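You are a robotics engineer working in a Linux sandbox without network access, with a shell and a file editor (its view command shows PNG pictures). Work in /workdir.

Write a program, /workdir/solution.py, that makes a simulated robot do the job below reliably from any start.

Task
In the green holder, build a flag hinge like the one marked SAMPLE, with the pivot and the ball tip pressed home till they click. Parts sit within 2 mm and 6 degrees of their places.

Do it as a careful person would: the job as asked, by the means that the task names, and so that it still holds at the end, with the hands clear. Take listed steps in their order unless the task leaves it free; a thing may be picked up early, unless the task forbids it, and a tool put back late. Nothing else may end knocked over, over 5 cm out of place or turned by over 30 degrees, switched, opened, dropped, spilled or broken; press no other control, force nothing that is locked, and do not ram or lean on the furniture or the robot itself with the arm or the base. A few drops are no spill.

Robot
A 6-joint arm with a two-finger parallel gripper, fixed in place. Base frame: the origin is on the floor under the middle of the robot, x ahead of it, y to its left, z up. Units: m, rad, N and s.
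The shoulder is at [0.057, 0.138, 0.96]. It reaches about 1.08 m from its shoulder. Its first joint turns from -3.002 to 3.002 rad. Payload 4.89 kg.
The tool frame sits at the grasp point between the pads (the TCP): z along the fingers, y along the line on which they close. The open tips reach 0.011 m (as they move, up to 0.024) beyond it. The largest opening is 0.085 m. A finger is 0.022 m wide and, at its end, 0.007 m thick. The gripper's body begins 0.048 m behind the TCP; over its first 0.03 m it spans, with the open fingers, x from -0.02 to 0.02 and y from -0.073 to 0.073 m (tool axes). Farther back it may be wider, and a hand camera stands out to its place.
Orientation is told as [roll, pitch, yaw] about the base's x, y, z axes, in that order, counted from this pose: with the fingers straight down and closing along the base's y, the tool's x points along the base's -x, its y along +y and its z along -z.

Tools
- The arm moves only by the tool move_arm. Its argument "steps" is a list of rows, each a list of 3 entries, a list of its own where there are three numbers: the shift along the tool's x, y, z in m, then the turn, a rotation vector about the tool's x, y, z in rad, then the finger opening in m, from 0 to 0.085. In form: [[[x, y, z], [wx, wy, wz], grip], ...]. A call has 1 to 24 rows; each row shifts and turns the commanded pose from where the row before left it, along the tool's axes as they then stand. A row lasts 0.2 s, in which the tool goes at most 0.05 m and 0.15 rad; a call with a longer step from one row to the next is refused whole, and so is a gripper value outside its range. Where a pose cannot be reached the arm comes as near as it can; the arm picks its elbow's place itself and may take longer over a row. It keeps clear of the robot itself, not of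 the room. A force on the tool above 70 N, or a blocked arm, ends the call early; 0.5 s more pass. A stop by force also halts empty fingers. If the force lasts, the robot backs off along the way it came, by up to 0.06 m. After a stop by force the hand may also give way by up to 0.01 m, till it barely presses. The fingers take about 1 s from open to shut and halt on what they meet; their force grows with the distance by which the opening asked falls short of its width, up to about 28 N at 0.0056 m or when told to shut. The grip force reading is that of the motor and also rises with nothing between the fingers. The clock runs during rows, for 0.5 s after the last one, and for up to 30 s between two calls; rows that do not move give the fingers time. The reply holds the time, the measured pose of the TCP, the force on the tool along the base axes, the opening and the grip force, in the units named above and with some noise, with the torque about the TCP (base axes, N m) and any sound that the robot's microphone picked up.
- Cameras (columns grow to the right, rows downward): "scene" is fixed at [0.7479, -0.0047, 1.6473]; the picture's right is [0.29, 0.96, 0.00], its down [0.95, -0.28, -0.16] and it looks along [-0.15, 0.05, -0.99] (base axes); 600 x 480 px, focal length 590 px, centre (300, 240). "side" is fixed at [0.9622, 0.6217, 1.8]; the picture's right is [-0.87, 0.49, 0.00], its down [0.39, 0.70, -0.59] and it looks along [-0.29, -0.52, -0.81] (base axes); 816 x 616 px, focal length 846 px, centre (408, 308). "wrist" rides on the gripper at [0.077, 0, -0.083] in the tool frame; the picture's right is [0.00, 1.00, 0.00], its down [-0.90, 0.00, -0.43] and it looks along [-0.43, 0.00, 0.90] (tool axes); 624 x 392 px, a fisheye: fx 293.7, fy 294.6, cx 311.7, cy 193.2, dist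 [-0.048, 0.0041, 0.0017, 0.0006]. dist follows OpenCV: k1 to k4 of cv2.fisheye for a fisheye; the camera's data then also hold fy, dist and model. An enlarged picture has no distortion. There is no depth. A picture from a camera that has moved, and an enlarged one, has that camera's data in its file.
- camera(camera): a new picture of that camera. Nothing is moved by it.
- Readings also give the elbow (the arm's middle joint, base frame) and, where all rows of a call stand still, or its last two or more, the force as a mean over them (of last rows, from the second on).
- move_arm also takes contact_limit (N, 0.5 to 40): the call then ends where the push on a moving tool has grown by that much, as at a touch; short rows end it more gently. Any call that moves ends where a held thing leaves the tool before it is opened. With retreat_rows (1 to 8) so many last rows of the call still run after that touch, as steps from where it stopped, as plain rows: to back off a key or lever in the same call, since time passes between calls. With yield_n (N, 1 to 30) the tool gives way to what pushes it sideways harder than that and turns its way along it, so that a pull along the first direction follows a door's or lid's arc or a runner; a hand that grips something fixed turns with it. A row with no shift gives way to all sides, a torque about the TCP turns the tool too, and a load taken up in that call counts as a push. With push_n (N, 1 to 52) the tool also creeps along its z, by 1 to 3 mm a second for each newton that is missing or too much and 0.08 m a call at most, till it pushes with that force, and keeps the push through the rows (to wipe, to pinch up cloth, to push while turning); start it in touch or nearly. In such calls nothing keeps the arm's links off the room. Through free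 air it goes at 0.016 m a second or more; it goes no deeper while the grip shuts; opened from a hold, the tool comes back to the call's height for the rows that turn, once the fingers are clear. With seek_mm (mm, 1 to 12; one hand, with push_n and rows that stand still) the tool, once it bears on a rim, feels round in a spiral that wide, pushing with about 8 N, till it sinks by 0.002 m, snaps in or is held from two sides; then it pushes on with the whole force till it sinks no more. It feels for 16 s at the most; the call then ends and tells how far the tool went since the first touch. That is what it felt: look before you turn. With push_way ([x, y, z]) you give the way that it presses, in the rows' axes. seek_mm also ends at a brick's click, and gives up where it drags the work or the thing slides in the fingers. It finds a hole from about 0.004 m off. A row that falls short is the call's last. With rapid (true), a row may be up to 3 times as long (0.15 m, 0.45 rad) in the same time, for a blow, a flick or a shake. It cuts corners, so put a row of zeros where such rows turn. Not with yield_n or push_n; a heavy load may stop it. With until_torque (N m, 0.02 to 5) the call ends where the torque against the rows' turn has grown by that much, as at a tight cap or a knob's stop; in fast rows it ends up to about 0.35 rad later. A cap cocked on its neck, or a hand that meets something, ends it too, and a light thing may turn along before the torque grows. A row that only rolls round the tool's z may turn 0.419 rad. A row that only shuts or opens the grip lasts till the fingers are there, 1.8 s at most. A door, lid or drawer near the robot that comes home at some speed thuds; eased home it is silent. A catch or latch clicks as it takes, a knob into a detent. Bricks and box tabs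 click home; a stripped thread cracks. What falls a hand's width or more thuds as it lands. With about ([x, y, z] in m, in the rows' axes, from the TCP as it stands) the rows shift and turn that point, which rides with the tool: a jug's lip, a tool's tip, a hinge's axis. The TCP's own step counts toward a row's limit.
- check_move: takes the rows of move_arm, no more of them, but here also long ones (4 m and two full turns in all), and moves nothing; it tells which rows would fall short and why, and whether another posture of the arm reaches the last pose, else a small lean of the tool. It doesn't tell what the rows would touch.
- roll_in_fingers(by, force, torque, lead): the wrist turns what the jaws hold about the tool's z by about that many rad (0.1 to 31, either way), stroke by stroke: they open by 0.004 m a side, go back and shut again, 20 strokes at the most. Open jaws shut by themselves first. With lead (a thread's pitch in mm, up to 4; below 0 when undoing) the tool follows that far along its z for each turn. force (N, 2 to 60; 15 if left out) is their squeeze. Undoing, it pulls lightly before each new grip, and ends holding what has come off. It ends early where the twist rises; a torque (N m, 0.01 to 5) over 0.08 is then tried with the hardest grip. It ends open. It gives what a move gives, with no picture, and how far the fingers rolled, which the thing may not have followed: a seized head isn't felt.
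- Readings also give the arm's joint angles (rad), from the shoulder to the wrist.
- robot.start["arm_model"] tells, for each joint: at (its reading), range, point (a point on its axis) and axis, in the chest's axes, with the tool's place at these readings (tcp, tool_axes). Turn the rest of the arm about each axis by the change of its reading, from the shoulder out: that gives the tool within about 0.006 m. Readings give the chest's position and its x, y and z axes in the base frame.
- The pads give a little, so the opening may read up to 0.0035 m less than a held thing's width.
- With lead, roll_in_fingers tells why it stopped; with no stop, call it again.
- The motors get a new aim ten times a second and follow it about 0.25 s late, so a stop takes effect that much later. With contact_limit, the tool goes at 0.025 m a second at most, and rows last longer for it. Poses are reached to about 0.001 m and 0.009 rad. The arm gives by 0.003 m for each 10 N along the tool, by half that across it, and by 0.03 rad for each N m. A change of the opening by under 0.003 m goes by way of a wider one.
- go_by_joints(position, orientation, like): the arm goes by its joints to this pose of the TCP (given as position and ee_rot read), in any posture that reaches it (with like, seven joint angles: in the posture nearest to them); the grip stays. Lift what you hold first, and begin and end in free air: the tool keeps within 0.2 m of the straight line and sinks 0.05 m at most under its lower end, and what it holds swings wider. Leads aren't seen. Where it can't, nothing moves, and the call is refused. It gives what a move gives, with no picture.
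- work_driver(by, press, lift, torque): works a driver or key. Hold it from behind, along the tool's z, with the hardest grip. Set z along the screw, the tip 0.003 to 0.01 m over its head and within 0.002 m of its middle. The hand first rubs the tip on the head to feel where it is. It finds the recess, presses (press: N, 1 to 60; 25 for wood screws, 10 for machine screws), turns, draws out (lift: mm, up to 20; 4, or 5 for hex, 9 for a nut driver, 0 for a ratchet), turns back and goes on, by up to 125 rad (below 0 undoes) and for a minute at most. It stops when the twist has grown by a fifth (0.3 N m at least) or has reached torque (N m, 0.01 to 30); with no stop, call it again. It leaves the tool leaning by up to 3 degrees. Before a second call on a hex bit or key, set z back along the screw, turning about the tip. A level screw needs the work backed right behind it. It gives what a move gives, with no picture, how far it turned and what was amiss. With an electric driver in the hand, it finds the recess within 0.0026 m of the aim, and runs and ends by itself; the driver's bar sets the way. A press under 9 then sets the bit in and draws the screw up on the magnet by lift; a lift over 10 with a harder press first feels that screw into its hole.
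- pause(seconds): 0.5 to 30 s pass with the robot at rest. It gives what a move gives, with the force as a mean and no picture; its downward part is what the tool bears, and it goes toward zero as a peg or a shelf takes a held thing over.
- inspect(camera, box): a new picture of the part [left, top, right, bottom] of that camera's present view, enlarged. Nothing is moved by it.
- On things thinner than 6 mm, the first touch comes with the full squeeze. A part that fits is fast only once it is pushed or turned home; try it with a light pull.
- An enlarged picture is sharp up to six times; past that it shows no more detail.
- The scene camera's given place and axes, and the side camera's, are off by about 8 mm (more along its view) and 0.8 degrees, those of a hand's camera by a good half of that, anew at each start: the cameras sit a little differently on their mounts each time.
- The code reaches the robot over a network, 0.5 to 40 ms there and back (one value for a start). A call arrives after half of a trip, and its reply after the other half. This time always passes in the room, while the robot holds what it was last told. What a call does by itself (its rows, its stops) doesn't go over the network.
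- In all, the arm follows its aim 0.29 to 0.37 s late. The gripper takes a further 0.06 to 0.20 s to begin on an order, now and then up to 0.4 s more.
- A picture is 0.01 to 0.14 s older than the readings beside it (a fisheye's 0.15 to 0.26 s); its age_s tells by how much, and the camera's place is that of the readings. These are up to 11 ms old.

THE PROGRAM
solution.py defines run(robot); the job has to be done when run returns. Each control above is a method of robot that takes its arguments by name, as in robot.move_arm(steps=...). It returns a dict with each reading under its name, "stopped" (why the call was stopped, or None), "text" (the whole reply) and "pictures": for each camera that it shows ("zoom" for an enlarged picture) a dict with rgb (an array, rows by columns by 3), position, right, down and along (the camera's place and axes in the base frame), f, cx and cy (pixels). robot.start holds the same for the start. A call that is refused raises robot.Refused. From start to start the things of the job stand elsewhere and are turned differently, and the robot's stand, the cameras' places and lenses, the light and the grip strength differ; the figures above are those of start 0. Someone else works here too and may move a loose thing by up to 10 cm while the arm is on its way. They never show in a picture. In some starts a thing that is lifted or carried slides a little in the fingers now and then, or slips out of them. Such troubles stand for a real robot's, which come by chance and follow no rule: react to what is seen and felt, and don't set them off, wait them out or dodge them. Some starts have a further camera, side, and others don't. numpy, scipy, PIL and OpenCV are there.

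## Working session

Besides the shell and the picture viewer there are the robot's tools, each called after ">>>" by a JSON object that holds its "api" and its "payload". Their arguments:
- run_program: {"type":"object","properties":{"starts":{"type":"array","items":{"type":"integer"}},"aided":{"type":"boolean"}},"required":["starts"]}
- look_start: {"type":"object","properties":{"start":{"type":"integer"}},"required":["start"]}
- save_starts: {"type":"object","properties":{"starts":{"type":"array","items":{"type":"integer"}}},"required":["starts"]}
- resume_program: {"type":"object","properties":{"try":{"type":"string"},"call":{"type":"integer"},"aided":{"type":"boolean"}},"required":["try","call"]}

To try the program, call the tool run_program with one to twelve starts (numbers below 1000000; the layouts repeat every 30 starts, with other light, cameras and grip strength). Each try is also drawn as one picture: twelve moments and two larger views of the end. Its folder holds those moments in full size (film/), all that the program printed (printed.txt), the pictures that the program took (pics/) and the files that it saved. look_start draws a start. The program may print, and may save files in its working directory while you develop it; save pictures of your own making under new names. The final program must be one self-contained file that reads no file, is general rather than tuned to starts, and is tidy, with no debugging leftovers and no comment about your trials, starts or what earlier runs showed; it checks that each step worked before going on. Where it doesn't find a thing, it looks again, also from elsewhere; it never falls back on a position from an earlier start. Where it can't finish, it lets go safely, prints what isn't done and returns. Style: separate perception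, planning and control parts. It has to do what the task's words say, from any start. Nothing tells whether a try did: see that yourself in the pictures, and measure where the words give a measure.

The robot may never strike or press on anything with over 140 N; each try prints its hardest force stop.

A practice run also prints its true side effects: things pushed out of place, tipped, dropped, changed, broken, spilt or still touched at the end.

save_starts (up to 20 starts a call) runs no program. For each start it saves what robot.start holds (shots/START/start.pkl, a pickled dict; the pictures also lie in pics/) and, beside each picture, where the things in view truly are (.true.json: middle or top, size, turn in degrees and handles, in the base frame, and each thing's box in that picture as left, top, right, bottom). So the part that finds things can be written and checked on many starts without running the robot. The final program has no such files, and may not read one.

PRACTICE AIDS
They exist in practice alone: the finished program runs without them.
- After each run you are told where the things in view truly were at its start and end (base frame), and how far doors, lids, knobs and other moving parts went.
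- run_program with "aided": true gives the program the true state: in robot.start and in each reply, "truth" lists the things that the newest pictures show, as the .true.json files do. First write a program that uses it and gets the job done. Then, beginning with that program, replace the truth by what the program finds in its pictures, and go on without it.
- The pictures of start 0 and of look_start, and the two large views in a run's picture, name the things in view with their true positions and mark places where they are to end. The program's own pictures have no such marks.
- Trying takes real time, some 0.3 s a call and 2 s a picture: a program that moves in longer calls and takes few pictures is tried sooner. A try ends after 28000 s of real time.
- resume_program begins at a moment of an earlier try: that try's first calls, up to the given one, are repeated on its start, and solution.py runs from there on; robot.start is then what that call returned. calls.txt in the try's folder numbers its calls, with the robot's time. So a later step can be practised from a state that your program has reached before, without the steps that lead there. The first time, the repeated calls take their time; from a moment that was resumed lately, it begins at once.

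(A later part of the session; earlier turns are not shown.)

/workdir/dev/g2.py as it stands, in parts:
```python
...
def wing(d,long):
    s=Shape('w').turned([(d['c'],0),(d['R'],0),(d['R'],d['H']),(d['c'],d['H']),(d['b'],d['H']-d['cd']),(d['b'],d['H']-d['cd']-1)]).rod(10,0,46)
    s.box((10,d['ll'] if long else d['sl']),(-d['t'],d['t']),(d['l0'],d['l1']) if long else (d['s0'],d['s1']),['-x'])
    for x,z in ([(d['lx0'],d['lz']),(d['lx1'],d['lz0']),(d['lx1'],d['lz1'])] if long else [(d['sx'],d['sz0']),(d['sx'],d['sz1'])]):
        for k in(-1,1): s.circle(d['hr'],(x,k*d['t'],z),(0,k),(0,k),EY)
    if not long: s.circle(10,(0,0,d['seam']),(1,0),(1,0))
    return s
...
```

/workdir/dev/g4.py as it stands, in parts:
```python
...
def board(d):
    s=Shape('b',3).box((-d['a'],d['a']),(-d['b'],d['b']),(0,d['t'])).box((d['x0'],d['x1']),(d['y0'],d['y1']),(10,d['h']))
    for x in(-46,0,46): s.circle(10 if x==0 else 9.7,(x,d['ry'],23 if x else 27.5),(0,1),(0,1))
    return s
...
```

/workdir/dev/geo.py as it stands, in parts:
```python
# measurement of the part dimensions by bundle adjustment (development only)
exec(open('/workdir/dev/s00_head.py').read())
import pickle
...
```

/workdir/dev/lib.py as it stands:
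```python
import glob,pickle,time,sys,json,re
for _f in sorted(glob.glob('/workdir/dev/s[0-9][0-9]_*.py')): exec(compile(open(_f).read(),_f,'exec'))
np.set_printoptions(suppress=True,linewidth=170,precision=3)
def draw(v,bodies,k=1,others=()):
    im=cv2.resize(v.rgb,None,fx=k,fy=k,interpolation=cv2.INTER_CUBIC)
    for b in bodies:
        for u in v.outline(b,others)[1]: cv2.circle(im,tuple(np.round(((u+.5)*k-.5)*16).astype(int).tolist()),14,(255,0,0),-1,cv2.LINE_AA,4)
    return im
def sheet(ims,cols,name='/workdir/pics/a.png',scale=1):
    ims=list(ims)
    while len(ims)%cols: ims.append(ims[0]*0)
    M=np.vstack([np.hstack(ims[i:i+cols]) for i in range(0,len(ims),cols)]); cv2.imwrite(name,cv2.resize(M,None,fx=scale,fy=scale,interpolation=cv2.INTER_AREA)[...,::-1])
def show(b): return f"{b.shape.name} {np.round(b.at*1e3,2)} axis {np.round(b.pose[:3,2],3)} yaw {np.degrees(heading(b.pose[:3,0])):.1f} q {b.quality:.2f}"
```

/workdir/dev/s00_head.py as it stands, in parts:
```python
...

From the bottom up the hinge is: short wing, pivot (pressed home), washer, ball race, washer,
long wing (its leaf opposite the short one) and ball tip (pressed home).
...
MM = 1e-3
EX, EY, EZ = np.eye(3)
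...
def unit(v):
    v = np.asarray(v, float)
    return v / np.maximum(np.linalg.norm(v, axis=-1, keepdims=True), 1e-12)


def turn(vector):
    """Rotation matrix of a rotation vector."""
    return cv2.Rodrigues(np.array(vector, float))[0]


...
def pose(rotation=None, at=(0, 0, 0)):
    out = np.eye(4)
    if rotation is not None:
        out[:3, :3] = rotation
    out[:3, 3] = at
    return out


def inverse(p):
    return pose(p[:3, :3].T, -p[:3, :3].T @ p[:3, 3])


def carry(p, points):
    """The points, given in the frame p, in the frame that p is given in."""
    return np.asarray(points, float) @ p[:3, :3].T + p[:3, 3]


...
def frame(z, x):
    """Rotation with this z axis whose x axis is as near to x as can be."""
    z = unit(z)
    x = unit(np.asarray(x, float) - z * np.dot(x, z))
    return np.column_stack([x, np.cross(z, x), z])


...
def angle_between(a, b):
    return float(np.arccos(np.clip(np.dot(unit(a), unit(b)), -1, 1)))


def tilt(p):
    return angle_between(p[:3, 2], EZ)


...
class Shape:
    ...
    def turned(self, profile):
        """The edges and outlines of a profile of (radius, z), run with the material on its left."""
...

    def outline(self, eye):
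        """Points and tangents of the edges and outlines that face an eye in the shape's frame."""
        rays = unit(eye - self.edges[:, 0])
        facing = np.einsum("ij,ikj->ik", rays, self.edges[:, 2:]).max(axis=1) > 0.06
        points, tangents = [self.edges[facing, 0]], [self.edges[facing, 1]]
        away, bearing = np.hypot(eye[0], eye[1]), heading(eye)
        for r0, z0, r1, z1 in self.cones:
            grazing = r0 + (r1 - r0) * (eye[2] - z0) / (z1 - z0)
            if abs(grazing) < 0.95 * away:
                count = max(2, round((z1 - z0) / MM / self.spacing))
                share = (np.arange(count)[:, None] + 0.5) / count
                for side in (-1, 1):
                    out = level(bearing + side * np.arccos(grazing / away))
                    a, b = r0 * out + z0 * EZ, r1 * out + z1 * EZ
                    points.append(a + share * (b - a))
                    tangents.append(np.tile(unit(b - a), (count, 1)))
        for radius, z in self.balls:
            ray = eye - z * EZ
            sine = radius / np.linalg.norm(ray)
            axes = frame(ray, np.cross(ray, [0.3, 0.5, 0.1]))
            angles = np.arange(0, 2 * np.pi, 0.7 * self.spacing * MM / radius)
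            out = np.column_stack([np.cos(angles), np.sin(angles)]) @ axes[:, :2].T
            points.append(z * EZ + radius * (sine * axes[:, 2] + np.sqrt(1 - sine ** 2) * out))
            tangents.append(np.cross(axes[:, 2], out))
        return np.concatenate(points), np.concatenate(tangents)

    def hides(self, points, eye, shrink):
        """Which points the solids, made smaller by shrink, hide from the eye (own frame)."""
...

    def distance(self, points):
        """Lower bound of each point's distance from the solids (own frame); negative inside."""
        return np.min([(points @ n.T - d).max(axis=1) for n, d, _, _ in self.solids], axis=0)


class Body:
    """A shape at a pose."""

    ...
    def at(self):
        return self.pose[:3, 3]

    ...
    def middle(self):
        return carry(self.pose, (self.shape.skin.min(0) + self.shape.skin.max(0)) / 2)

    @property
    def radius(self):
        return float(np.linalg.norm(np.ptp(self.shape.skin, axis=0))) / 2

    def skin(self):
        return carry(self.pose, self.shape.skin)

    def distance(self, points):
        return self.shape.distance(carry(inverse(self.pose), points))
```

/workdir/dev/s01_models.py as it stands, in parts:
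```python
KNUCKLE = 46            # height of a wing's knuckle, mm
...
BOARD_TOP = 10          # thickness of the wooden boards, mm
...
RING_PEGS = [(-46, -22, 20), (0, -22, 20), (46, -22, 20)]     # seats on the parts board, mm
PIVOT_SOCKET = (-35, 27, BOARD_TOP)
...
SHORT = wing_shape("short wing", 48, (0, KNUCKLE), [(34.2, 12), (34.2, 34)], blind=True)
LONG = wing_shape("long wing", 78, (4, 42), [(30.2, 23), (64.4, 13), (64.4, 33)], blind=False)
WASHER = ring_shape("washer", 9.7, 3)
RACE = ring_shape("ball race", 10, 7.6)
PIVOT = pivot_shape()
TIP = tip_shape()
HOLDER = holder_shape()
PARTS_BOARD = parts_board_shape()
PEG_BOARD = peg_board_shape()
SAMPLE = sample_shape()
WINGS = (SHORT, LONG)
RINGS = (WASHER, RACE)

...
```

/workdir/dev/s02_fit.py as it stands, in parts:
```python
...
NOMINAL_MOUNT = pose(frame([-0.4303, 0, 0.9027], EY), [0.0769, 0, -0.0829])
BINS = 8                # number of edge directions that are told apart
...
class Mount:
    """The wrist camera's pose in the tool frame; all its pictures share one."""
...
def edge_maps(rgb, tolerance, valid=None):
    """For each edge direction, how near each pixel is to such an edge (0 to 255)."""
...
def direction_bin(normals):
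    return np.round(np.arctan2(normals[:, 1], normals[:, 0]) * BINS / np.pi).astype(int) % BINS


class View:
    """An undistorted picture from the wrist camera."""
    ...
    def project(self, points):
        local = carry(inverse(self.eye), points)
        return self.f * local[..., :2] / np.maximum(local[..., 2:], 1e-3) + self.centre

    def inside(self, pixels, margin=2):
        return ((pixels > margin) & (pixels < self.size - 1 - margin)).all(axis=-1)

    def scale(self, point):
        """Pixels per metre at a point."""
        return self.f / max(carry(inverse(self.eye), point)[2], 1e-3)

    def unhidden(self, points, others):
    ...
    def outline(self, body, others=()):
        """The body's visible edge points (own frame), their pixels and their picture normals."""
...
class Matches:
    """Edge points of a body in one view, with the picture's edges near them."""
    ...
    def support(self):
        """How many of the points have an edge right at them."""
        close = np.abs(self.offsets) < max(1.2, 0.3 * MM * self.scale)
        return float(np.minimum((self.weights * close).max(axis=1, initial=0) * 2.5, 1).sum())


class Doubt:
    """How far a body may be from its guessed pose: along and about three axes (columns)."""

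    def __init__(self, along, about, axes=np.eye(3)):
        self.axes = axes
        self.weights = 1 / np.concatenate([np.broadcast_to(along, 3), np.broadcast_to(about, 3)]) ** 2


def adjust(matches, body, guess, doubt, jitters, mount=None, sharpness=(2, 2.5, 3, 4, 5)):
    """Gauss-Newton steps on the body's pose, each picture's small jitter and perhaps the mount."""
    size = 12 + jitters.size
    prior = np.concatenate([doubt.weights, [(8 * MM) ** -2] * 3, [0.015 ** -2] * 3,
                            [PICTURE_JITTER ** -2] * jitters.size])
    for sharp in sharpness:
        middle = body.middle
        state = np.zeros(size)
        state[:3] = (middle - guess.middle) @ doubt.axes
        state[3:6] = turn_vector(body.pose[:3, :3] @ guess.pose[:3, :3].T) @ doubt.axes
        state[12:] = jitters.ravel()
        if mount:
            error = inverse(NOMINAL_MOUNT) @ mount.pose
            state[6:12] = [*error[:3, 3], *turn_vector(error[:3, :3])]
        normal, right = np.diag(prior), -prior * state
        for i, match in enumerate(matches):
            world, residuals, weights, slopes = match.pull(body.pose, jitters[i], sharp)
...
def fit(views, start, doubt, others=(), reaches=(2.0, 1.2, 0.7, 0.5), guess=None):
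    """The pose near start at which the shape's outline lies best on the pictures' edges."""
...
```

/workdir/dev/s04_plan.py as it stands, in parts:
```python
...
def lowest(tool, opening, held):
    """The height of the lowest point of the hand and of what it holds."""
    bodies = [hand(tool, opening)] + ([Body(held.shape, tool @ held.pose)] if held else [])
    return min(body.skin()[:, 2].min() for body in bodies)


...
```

View /workdir/pics/a.png

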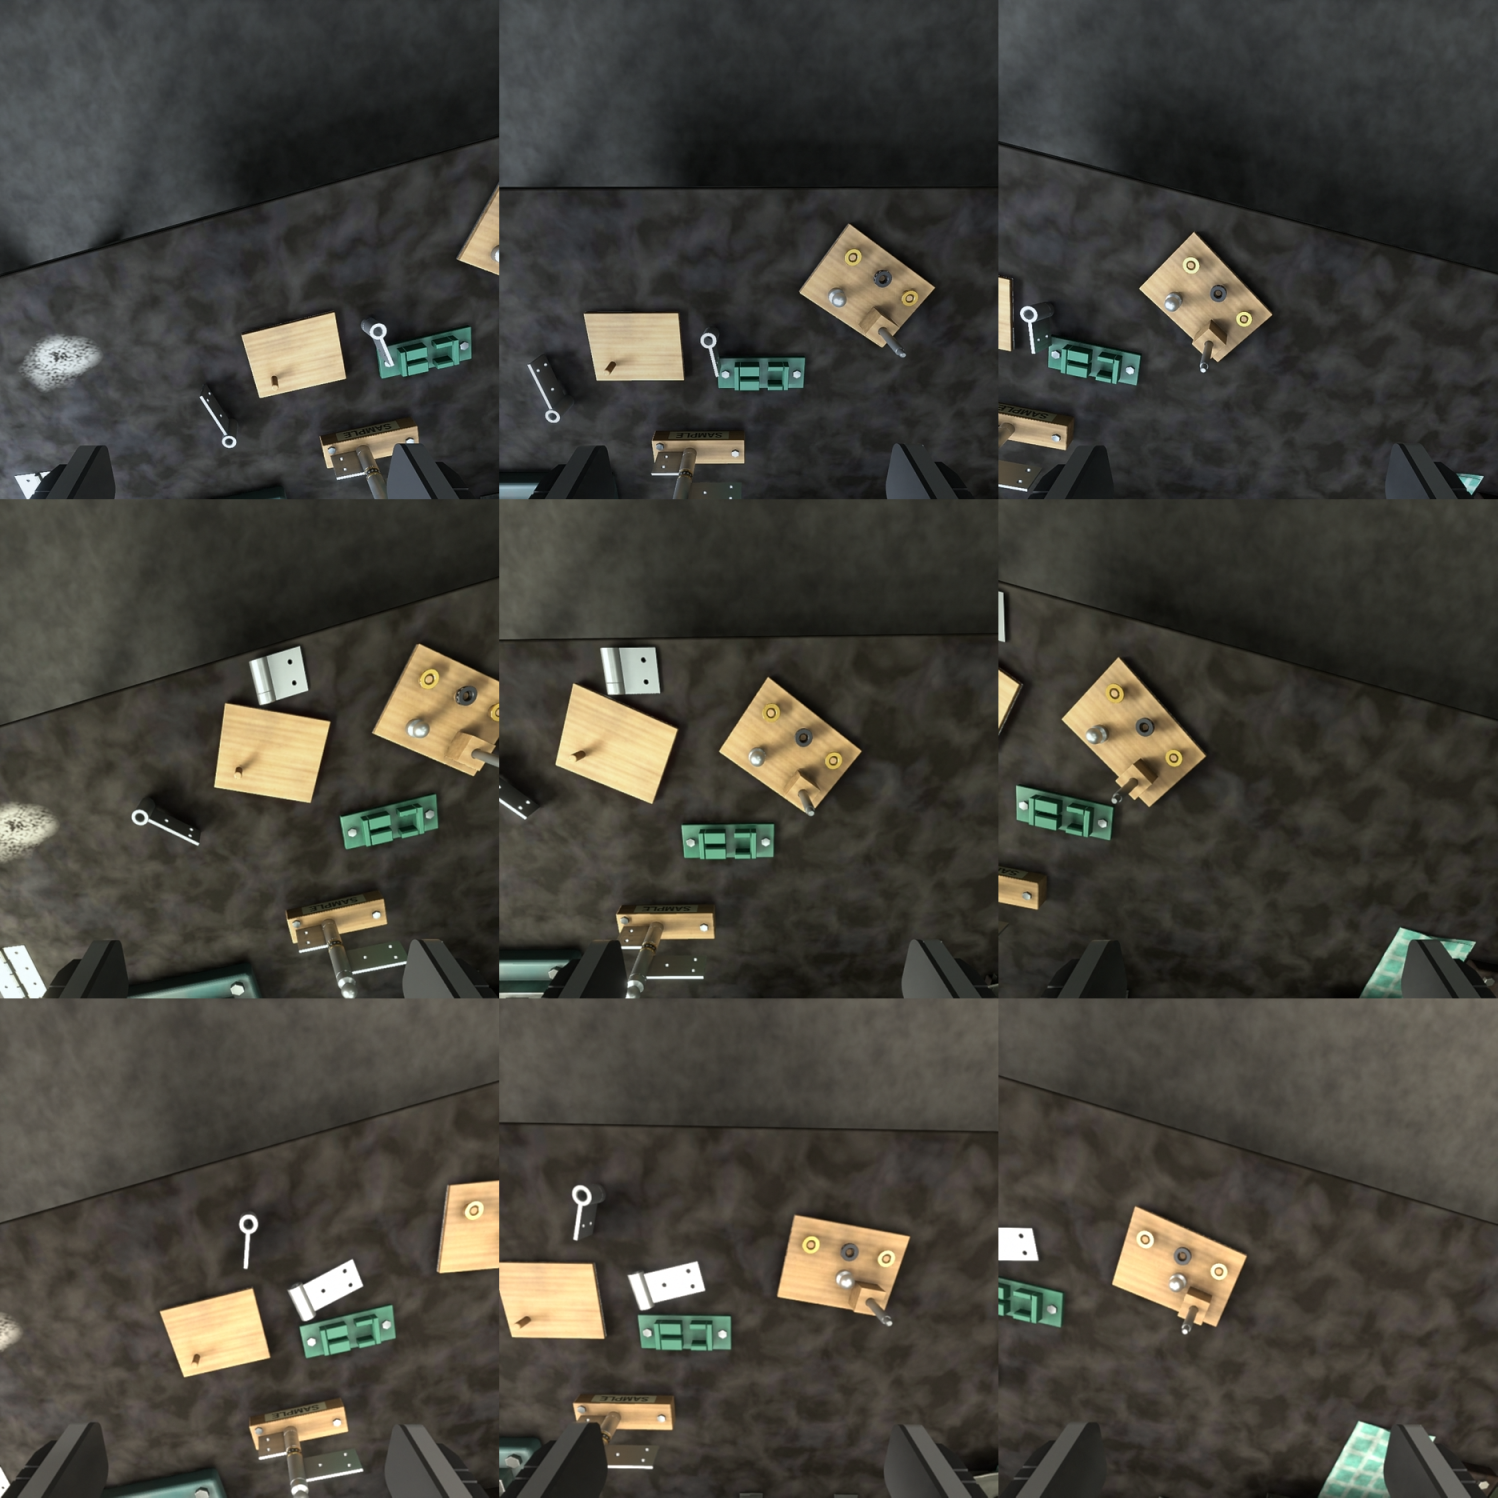

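```bash
cd /workdir/dev; cat > s03_find.py <<'E'

# ======================================================================================
# Perception: searching the bench
# ======================================================================================

CELL = 2 * MM


class Layers:
    """The level edges that several views show, laid onto level planes round a point.

    An edge gathers the votes of all views only on the plane at its true height.
    """

    def __init__(self, views, centre, half):
        self.views, self.height = views, centre[2]
        self.corner = centre[:2] - half
        self.size = np.round(2 * np.asarray(half) / CELL * np.ones(2)).astype(int)
        self.plans = [self._plan(view) for view in views]
        self.at = functools.cache(self._layer)

    def _plan(self, view):
        """The view's edge maps as if all that it shows lay on the lowest plane."""
        square = np.array([[0, 0], [200, 0], [200, 200], [0, 200]], np.float32)
        foot = view.eye[:3, 3] + view.eye[:3, 2] * (self.height - view.eye[2, 3]) / view.eye[2, 2]
        start = foot[:2] - 0.4
        places = np.column_stack([foot[:2] + (square - 100) * MM, [self.height] * 4])
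        warp = cv2.getPerspectiveTransform(square + 300, view.project(places).astype(np.float32))
        smooth = cv2.GaussianBlur(view.rgb, (0, 0), max(0.01, 0.4 * (view.scale(foot) * MM - 1)))
        flags = cv2.WARP_INVERSE_MAP | cv2.INTER_LINEAR
        picture = cv2.warpPerspective(smooth, warp, (800, 800), flags=flags, borderMode=cv2.BORDER_REPLICATE)
        grid = np.stack([*np.meshgrid(*(start[:, None] + (np.arange(100) * 8 + 3.5) * MM)),
                         np.full((100, 100), self.height)], -1).reshape(-1, 3)
        valid = view.inside(view.project(grid), 6) & view.unhidden(grid, ())
        valid = cv2.resize(valid.reshape(100, 100).astype(np.uint8), (800, 800), interpolation=cv2.INTER_NEAREST)
        maps = edge_maps(picture, 3.5, valid > 0) * valid
        return start, np.dstack([*maps, valid])

    def _layer(self, step):
        """Votes by edge direction on the plane so many cells above the lowest."""
        total = np.zeros((*self.size[::-1], BINS + 1), np.float32)
        for view, (start, plan) in zip(self.views, self.plans):
            eye = view.eye[:3, 3]
            spread = (eye[2] - self.height) / (eye[2] - self.height - step * CELL)
            offset = (eye[:2] + spread * (self.corner - eye[:2]) - start) / MM
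            warp = np.column_stack([np.eye(2) * spread * CELL / MM, offset])
            total += cv2.warpAffine(plan, warp, tuple(self.size), flags=cv2.WARP_INVERSE_MAP)
        votes = total[..., :BINS] - 0.6 * total[..., :BINS].mean(axis=2, keepdims=True)
        votes /= total[..., BINS:] + 0.3
        return np.pad(np.moveaxis(votes, 2, 0), ((0, 0), (64, 64), (64, 64))).astype(np.int16)

    def scores(self, body):
        """For each cell, the best score and yaw of the body when it is moved there and turned."""
        eye = carry(inverse(body.pose), body.middle + 0.5 * EZ)
        points, tangents = body.shape.outline(eye)
        keep = (np.abs(tangents @ body.pose[2, :3]) < 0.45) & ~body.shape.hides(points, eye, 1.1 * MM)
        pick = np.flatnonzero(keep)[np.linspace(0, keep.sum() - 1, 70).astype(int)]
        points, tangents = carry(body.pose, points[pick]), tangents[pick] @ body.pose[:3, :3].T
        layers = [self.at(round(z / CELL)) for z in points[:, 2]]
        is_round = body.shape in ROUND and tilt(body.pose) < 0.1
        count = 1 if is_round else int(2 * np.pi * np.hypot(*points.T[:2]).max() / (4.5 * MM))
        best, yaws = np.zeros(self.size[::-1], np.int16), np.zeros(self.size[::-1], np.float32)
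        width, depth = self.size
        for yaw in np.arange(count) * 2 * np.pi / count:
            cells = np.round(points @ turn(yaw * EZ).T[:, :2] / CELL).astype(int) + 64
            bins = direction_bin(tangents @ turn((yaw + np.pi / 2) * EZ).T)
            total = np.zeros_like(best)
            for layer, k, (x, y) in zip(layers, bins, cells):
                total += layer[k, y:y + depth, x:x + width]
            yaws[total > best] = yaw
            np.maximum(best, total, out=best)
        return best / (255 * len(points)), yaws

    def guesses(self, shape, count, stances=None):
        """The likeliest places of a shape, best first."""
        bodies = stances or resting(shape)
        scores, yaws = (np.array(part) for part in zip(*map(self.scores, bodies)))
        best = scores.max(axis=0)
        peaks = np.argwhere((best == ndimage.maximum_filter(best, 7)) & (best > 0.1))
        for y, x in sorted(peaks, key=lambda cell: -best[tuple(cell)])[:count]:
            k = scores[:, y, x].argmax()
            place = pose(turn(yaws[k, y, x] * EZ), [*(self.corner + np.array([x, y]) * CELL), self.height])
            yield Body(shape, place @ bodies[k].pose, best[y, x])


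def rested(shape, rotation, lift=0.0):
    """The shape so turned, with its middle over the origin and its lowest point at z = lift."""
    body = Body(shape, pose(rotation))
    return Body(shape, pose(rotation, [*-body.middle[:2], lift - body.skin()[:, 2].min()]))


def resting(shape):
    """The ways in which a shape may rest on the bench or on a board, apart from its yaw."""
    upright, over = np.eye(3), turn(np.pi * EX)
    lying = [turn(side * np.pi / 2 * EX) for side in (1, -1)]
    if shape is SHORT:
        flat = [upright, over] + [turn(0.167 * EY) @ r for r in lying]
        leaning = [turn(pitch * EY) for pitch in (-0.3, -0.16, 0.16, 0.3)]
    elif shape is LONG:
        flat = [turn(0.058 * EY), turn(0.103 * EY) @ lying[0]]
        leaning = [turn(pitch * EY) for pitch in (-0.17, -0.06, 0.17, 0.28)]
    elif shape in ROUND:
        flat = {PIVOT: lying[:1], TIP: [upright, lying[0]]}.get(shape, [upright])
        leaning = []
    else:
        return [rested(shape, upright)]
    return ([rested(shape, r, lift) for r in flat for lift in (0, BOARD_TOP * MM)]
            + [rested(shape, r) for r in leaning])
E
sed -i 's/^RINGS = (WASHER, RACE)/RINGS = (WASHER, RACE)\nROUND = (WASHER, RACE, PIVOT, TIP)/' s01_models.py
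cat > t2.py <<'E'
exec(open('/workdir/dev/lib.py').read())
def load(n):
    S=pickle.load(open(sorted(glob.glob(f'/workdir/runs/*_start{n}/survey.pkl'))[-1],'rb')); m=Mount()
    return [View(z,pose(frame(z['along'],z['right'])@NOMINAL_MOUNT[:3,:3].T,z['p0']),z['w'],m) for z in S]
def truth(n):
    T={}
    for f in glob.glob(f'/workdir/shots/{n}/pics/*.true.json'):
        for t in json.load(open(f))['things']: T[t['name'],tuple(t['centre'])]=t
    return list(T.values())
if __name__=='__main__':
  for n in map(int,sys.argv[1:]):
    V=load(n)[1:7]; T=truth(n); t=time.time()
    Ly=Layers(V,np.array([.8,.05,.75]),np.array([.3,.5])); print(n,'layers',round(time.time()-t,2))
    for sh in (HOLDER,SAMPLE,PARTS_BOARD,PEG_BOARD,LONG,SHORT,TIP):
        t=time.time(); out=[]
        G=list(Ly.guesses(sh,4)); t1=time.time()-t
        for g in G:
            b=fit(V,g,Doubt(.005,.1),reaches=(4,3,2,1.5))
            d=min([np.linalg.norm(b.middle-x['centre']) for x in T if x['name'].split()[0]==sh.name.split()[0]]+[.999])
            out.append(f'{g.quality:.2f}/{b.quality:.2f}/{d*1e3:3.0f}')
        print(f'  {sh.name:12s}',*out,f'{t1:.1f} {time.time()-t:.1f}s',np.round(G[0].at*1e3))
E
python t2.py 0 1 2
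```

```text
0 layers 2.14
  holder       0.52/0.61/999 0.31/0.31/999 0.31/0.32/999 0.29/0.33/999 0.5 1.7s [867.  83. 758.]
  sample       0.40/0.61/999 0.26/0.34/999 0.24/0.25/999 0.23/0.21/999 1.3 2.5s [988. -39. 750.]
  parts board  0.53/0.76/  7 0.40/0.47/308 0.39/0.46/295 0.31/0.38/ 27 0.7 1.6s [724. 174. 750.]
  peg board    0.60/0.80/999 0.46/0.68/999 0.45/0.70/999 0.32/0.43/999 0.6 1.5s [ 826. -106.  750.]
  long wing    0.53/0.81/  9 0.45/0.48/ 88 0.38/0.50/135 0.37/0.37/142 4.6 5.8s [783.   8. 751.]
  short wing   0.58/0.74/  8 0.51/0.55/ 96 0.41/0.48/ 43 0.40/0.45/ 30 3.4 4.2s [730. -74. 796.]
  ball tip     0.58/0.76/ 51 0.57/0.69/ 61 0.54/0.59/ 76 0.34/0.47/235 0.3 1.1s [704. 178. 750.]
1 layers 2.35
  holder       0.49/0.47/999 0.29/0.27/999 0.27/0.28/999 0.27/0.32/999 0.6 1.9s [917.  37. 758.]
  sample       0.24/0.20/999 0.24/0.65/999 0.24/0.23/999 0.23/0.20/999 0.7 1.7s [ 840. -167.  750.]
  parts board  0.54/0.75/  8 0.41/0.52/311 0.37/0.47/326 0.33/0.33/ 43 0.9 1.8s [796. 150. 750.]
  peg board    0.58/0.71/999 0.46/0.64/999 0.45/0.61/999 0.37/0.49/999 0.6 1.5s [ 876. -156.  750.]
  long wing    0.60/0.75/  8 0.45/0.43/235 0.40/0.33/210 0.38/0.31/ 45 4.7 5.4s [ 967. -271.  751.]
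  short wing   0.60/0.47/242 0.58/0.53/  8 0.44/0.46/258 0.44/0.33/226 3.3 4.1s [ 965. -271.  796.]
  ball tip     0.52/0.65/ 58 0.52/0.59/ 46 0.50/0.67/ 95 0.41/0.61/  9 0.4 1.2s [778. 164. 760.]
2 layers 2.22
  holder       0.57/0.71/999 0.34/0.35/999 0.32/0.28/999 0.26/0.24/999 0.6 1.8s [863.  -9. 758.]
  sample       0.45/0.65/999 0.30/0.31/999 0.27/0.22/999 0.24/0.22/999 0.6 1.4s [ 986. -131.  750.]
  parts board  0.64/0.85/  7 0.48/0.55/211 0.48/0.59/198 0.34/0.43/ 24 0.5 1.3s [744.  50. 750.]
  peg board    0.67/0.85/999 0.49/0.71/999 0.48/0.71/999 0.39/0.51/999 0.5 1.1s [ 738. -160.  750.]
  long wing    0.63/0.84/  8 0.39/0.46/ 58 0.38/0.44/ 59 0.37/0.33/307 4.1 5.2s [ 764. -332.  751.]
  short wing   0.61/0.85/  7 0.59/0.58/217 0.45/0.47/207 0.45/0.47/218 3.5 4.3s [ 680. -147.  760.]
  ball tip     0.58/0.66/ 53 0.58/0.63/ 64 0.55/0.69/ 98 0.42/0.66/  7 0.4 1.4s [700.  26. 760.]
```

```bash
cd /workdir/dev; python - <<'E'
s=open('s02_fit.py').read()
s=s.replace('''    """How far a body may be from its guessed pose: along and about three axes (columns)."""

    def __init__(self, along, about, axes=np.eye(3)):
        self.axes = axes
''','''    """How far a body may be from its guessed pose: along and about three axes (columns).

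    The axes meet at a point of the body (own frame), by default its middle.
    """

    def __init__(self, along, about, axes=np.eye(3), point=None):
        self.axes, self.point = axes, point
''')
s=s.replace('''        self.weights = 1 / np.concatenate([np.broadcast_to(along, 3), np.broadcast_to(about, 3)]) ** 2
''','''        self.weights = 1 / np.concatenate([np.broadcast_to(along, 3), np.broadcast_to(about, 3)]) ** 2

    def centre(self, body):
        return body.middle if self.point is None else carry(body.pose, self.point)
''')
s=s.replace('''        middle = body.middle
        state = np.zeros(size)
        state[:3] = (middle - guess.middle) @ doubt.axes''','''        middle = doubt.centre(body)
        state = np.zeros(size)
        state[:3] = (middle - doubt.centre(guess)) @ doubt.axes''')
open('s02_fit.py','w').write(s)

s=open('s00_head.py').read()
s=s.replace('''    def distance(self, points):
        return self.shape.distance(carry(inverse(self.pose), points))
''','''    def distance(self, points):
        return self.shape.distance(carry(inverse(self.pose), points))

    def within(self, outer):
        """The body, given in the frame outer, in the frame that outer is given in."""
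        return Body(self.shape, outer @ self.pose, self.quality)
''')
s=s.replace('''        return carry(self.pose, (self.shape.skin.min(0) + self.shape.skin.max(0)) / 2)
''','''        return carry(self.pose, self.shape.bounds[0])
''').replace('''        return float(np.linalg.norm(np.ptp(self.shape.skin, axis=0))) / 2
''','''        return self.shape.bounds[1]
''')
s=s.replace('''    def outline(self, eye):
        """Points and tangents''','''    @functools.cached_property
    def bounds(self):
        """The middle of the finished shape and its radius about that."""
        middle = (self.skin.min(0) + self.skin.max(0)) / 2
        return middle, float(np.linalg.norm(self.skin - middle, axis=1).max())

    def outline(self, eye):
        """Points and tangents''')
open('s00_head.py','w').write(s)
E
cat >> s03_find.py <<'E'


def has_colour(views, body, others):
    """Whether the body's upper side shows the colour of its material."""
    skin = body.skin()
    top = skin[skin[:, 2] > skin[:, 2].max() - 3 * MM] if body.shape in RINGS else skin[::5]
    top = top + 0.25 * (body.middle - top) * [1, 1, 0]
    colours = np.concatenate([view.colours(top, others) for view in views])
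    if len(colours) < 4:
        return False
    red, green, blue = np.median(colours + 5, axis=0)
    if body.shape is HOLDER:
        return green > 1.2 * red and green > 1.03 * blue
    if body.shape is WASHER:
        return green > 100 and red > 1.08 * blue
    if body.shape is RACE:
        return green < 150 and red < 1.35 * blue
    return True


def overlaps(body, others, depth=2.5 * MM):
    """Whether a good share of the body lies within one of the others."""
    skin = body.skin()
    inner = np.concatenate([skin, (skin + body.middle) / 2])
    return any(np.mean(other.distance(inner) < -depth) > 0.06 for other in others
               if np.linalg.norm(other.middle - body.middle) < other.radius + body.radius)


def right_way_up(body):
    """The body turned over if it is upside down and looks the same either way."""
    if body.shape in (LONG, *RINGS) and body.pose[2, 2] < 0:
        return Body(body.shape, body.pose @ pose(turn(np.pi * EX), 2 * body.shape.bounds[0] * EZ), body.quality)
    return body


def either_end(views, wing, others):
    """The short wing or the same turned end for end, whichever explains more edges."""
    def evidence(body):
        matches = [Matches(view, body, 0.5 * MM, others) for view in views]
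        return sum(m.support() - 0.35 * len(m.points) for m in matches)

    turned = Body(SHORT, wing.pose @ pose(turn(np.pi * EX), KNUCKLE * MM * EZ), wing.quality)
    return max((wing, turned), key=evidence)


def best_of(views, guesses, others, enough):
    """The guess that, once fitted, the views bear out best; None if none is good enough."""
    found = []
    for guess in guesses:
        seen = [view for view in views if view.inside(view.project(guess.middle), -20)]
        loose = guess.shape in (*WINGS, *ROUND)
        doubt = Doubt(5 * MM, 0.1 if loose else (0.005, 0.005, 0.1))
        if seen and not overlaps(guess, others, 4 * MM):
            body = fit(seen, guess, doubt, others, reaches=(4, 3, 2, 1.5))
            if body.quality > enough and not overlaps(body, others) and has_colour(seen, body, others):
                found.append(either_end(seen, body, others) if body.shape is SHORT else body)
    return right_way_up(max(found, key=lambda body: body.quality)) if found else None


def places_on(board, shape):
    """Where the parts board keeps parts of a shape."""
    seats = RING_PEGS if shape in RINGS else [PIVOT_SOCKET] if shape is PIVOT else []
    return [Body(shape, board.pose @ pose(None, np.array(seat) * MM)) for seat in seats]


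class Eyes:
    """Takes enlarged pictures with the wrist camera."""

    def __init__(self, robot, arm):
        self.robot, self.arm, self.mount = robot, arm, Mount()
        self.lens = robot.start["pictures"]["wrist"]

    def look(self, point, radius):
        """A view of a ball round a point, from where the arm stands."""
        ray = carry(inverse(self.arm.tool @ self.mount.pose), point)
        angle, size = angle_between(ray, EZ), np.array(self.lens["rgb"].shape[1::-1])
        bent = angle * np.polyval([*self.lens["dist"][::-1], 1], angle ** 2)
        middle = np.array([self.lens["cx"], self.lens["cy"]]) + self.lens["f"] * bent * unit(ray[:2])
        half = np.clip(self.lens["f"] * np.arctan(radius / np.linalg.norm(ray)), 52, 150)
        middle = np.clip(middle, half, size - half)
        box = [int(edge) for edge in (*(middle - half), *(middle + half))]
        picture = self.robot.inspect(camera="wrist", box=box)["pictures"]["zoom"]
        rotation = frame(picture["along"], picture["right"]) @ NOMINAL_MOUNT[:3, :3].T
        return View(picture, pose(rotation, self.arm.tool[:3, 3]), self.arm.opening, self.mount)
E
python - <<'E'
import pickle
s=pickle.load(open('/workdir/shots/0/start.pkl','rb')); print({k:v for k,v in s['pictures']['wrist'].items() if k!='rgb'})
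E
cat > t3.py <<'E'
exec(open('/workdir/dev/t2.py').read().split("if __name__")[0])
for n in map(int,sys.argv[1:]):
    V=load(n)[1:7]; T=truth(n); t=time.time()
    Ly=Layers(V,np.array([.8,.05,.75]),np.array([.3,.5])); found=[]; out=[]
    for sh in (HOLDER,SAMPLE,PARTS_BOARD,PEG_BOARD,PIVOT,WASHER,WASHER,RACE,LONG,SHORT,TIP):
        G=places_on(found[2],sh) or Ly.guesses(sh,8 if sh is TIP else 4)
        b=best_of(V,G,found,.3)
        if b is None: out.append(f'{sh.name} NONE'); continue
        found.append(b)
        d=min([np.linalg.norm(b.middle-x['centre']) for x in T if sh.name.split()[0] in x['name'].replace('ball race','race') or (sh is RACE and 'race' in x['name'])]+[.999])
        out.append(f'{sh.name[:6]} {b.quality:.2f}'+(f'/{d*1e3:.0f}' if d<.9 else '')+(f'/t{np.degrees(tilt(b.pose)):.0f}' if sh in WINGS else ''))
    print(n,*out,f'{time.time()-t:.0f}s',(carry(inverse(found[0].pose),found[1].at)*1e3).round(),sep=' | ',flush=True)
E
(python t3.py 0 1 2 3 4 5 > /tmp/a.txt 2>&1 &  python t3.py 6 7 8 9 10 11 > /tmp/b.txt 2>&1; wait; cat /tmp/a.txt /tmp/b.txt)
```

```text
{'position': array([0.4648, 0.1428, 1.0977]), 'right': array([-0.    ,  1.    ,  0.0019]), 'down': array([ 9.027e-01, -8.000e-04,  4.301e-01]), 'along': array([ 0.4301,  0.0018, -0.9027]), 'f': 293.7, 'cx': 311.7, 'cy': 193.2, 'fy': 294.6, 'dist': array([-0.048 ,  0.0041,  0.0017,  0.0006]), 'model': 'fisheye', 'age_s': 0.199}
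Traceback (most recent call last):
  File "/workdir/dev/t3.py", line 6, in <module>
    G=places_on(found[2],sh) or Ly.guesses(sh,8 if sh is TIP else 4)
                ~~~~~^^^
IndexError: list index out of range
Traceback (most recent call last):
  File "/workdir/dev/t3.py", line 6, in <module>
    G=places_on(found[2],sh) or Ly.guesses(sh,8 if sh is TIP else 4)
                ~~~~~^^^
IndexError: list index out of range
```

```bash
cd /workdir/dev; sed -i 's/G=places_on(found\[2\],sh) or/G=len(found)>2 and places_on(found[2],sh) or/' t3.py; export OMP_NUM_THREADS=1 OPENBLAS_NUM_THREADS=1
(python t3.py 0 1 2 3 4 5 > /tmp/a.txt 2>&1 &  python t3.py 6 7 8 9 10 11 > /tmp/b.txt 2>&1; wait; cat /tmp/a.txt /tmp/b.txt)
```

```text
0 | holder 0.63 | sample 0.60 | parts  0.75/7 | peg bo 0.74 | pivot NONE | washer 0.81/45 | washer NONE | ball race NONE | long w 0.81/9/t4 | short  0.74/8/t1 | ball tip NONE | 21s | [125. 122.  -8.]
1 | holder 0.47 | sample 0.65 | parts  0.77/8 | peg bo 0.73 | pivot NONE | washer 0.79/8 | washer 0.79/8 | ball r 0.78/8 | long w 0.75/8/t3 | short  0.53/7/t7 | ball tip NONE | 19s | [126. 121.  -7.]
2 | holder 0.71 | sample 0.67 | parts  0.84/7 | peg bo 0.85 | pivot NONE | washer 0.93/7 | washer 0.93/7 | ball r 0.88/7 | long w 0.84/8/t3 | short  0.84/7/t90 | ball t 0.69/98 | 17s | [124. 123.  -9.]
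3 | holder 0.69 | sample 0.64 | parts  0.82 | peg bo 0.92 | pivot NONE | washer 0.86/2 | washer 0.86/2 | ball r 0.89/3 | long w 0.83/3/t3 | short  0.67/2/t1 | ball t 0.62/3 | 21s | [124. 123. -11.]
4 | holder 0.72 | sample 0.72 | parts  0.89 | peg bo 0.96 | pivot NONE | washer 0.94/8 | washer 0.94/8 | ball r 0.91/7 | long w 0.81/7/t4 | short  0.79/7/t90 | ball t 0.87/8 | 21s | [124. 123. -11.]
5 | holder 0.72 | sample 0.70 | parts  0.86/360 | peg bo 0.88 | pivot NONE | washer 0.88/5 | washer 0.88/5 | ball r 0.87/7 | long w 0.81/8/t4 | short  0.81/7/t1 | ball t 0.39/85 | 37s | [124. 124. -10.]
6 | holder 0.58 | sample 0.59 | parts  0.69/361 | peg bo 0.90 | pivot NONE | washer 0.76/10 | washer 0.75/10 | ball r 0.73/12 | long w 0.69/9/t3 | short  0.72/8/t1 | ball t 0.60/9 | 21s | [124. 123. -12.]
7 | holder 0.53 | sample 0.57 | parts  0.61 | peg bo 0.64 | pivot NONE | washer 0.71/3 | washer 0.70/3 | ball r 0.59/3 | long w 0.66/2/t3 | short  0.49/1/t1 | ball t 0.49/3 | 21s | [124. 123. -10.]
8 | holder 0.57 | sample 0.66 | parts  0.57/367 | peg bo 0.75 | pivot NONE | washer 0.72/7 | washer 0.72/7 | ball r 0.61/5 | long w 0.66/13/t3 | short  0.60/10/t2 | ball t 0.58/49 | 17s | [124. 122. -10.]
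9 | holder 0.52 | sample 0.63 | parts  0.57/3 | peg bo 0.61 | pivot NONE | washer 0.71/3 | washer 0.71/3 | ball r 0.66/3 | long w 0.64/3/t3 | short  0.61/4/t3 | ball t 0.60/2 | 17s | [124. 123. -12.]
10 | holder 0.53 | sample 0.55 | parts  0.82 | peg bo 0.69 | pivot NONE | washer 0.98/19 | washer 0.98/19 | ball r 0.75/19 | long w 0.46/12/t5 | short  0.85/327/t176 | ball t 0.59/369 | 21s | [124. 117.  -6.]
11 | holder 0.55 | sample 0.65 | parts  0.70/5 | peg bo 0.62 | pivot NONE | washer 0.79/6 | washer 0.78/6 | ball r 0.73/6 | long w 0.60/5/t89 | short  0.57/5/t1 | ball t 0.58/6 | 31s | [125. 125. -13.]
```

```bash
cd /workdir/dev; cat > t4.py <<'E'
exec(open('/workdir/dev/t2.py').read().split("if __name__")[0])
ims=[]
for n in range(12):
    V=load(n)[1:7]; T=truth(n)
    r=[x for x in T if 'race' in x['name']][0]['centre']
    v=min(V,key=lambda v:abs(v.project(np.array(r))[0]-312)); u=v.project(np.array(r)).astype(int)
    ims.append(cv2.resize(cv2.getRectSubPix(v.rgb,(170,170),(float(u[0]),float(u[1]+15))),None,fx=2,fy=2,interpolation=cv2.INTER_CUBIC))
sheet(ims,4)
E
python t4.py
```

```text
(no output)
```

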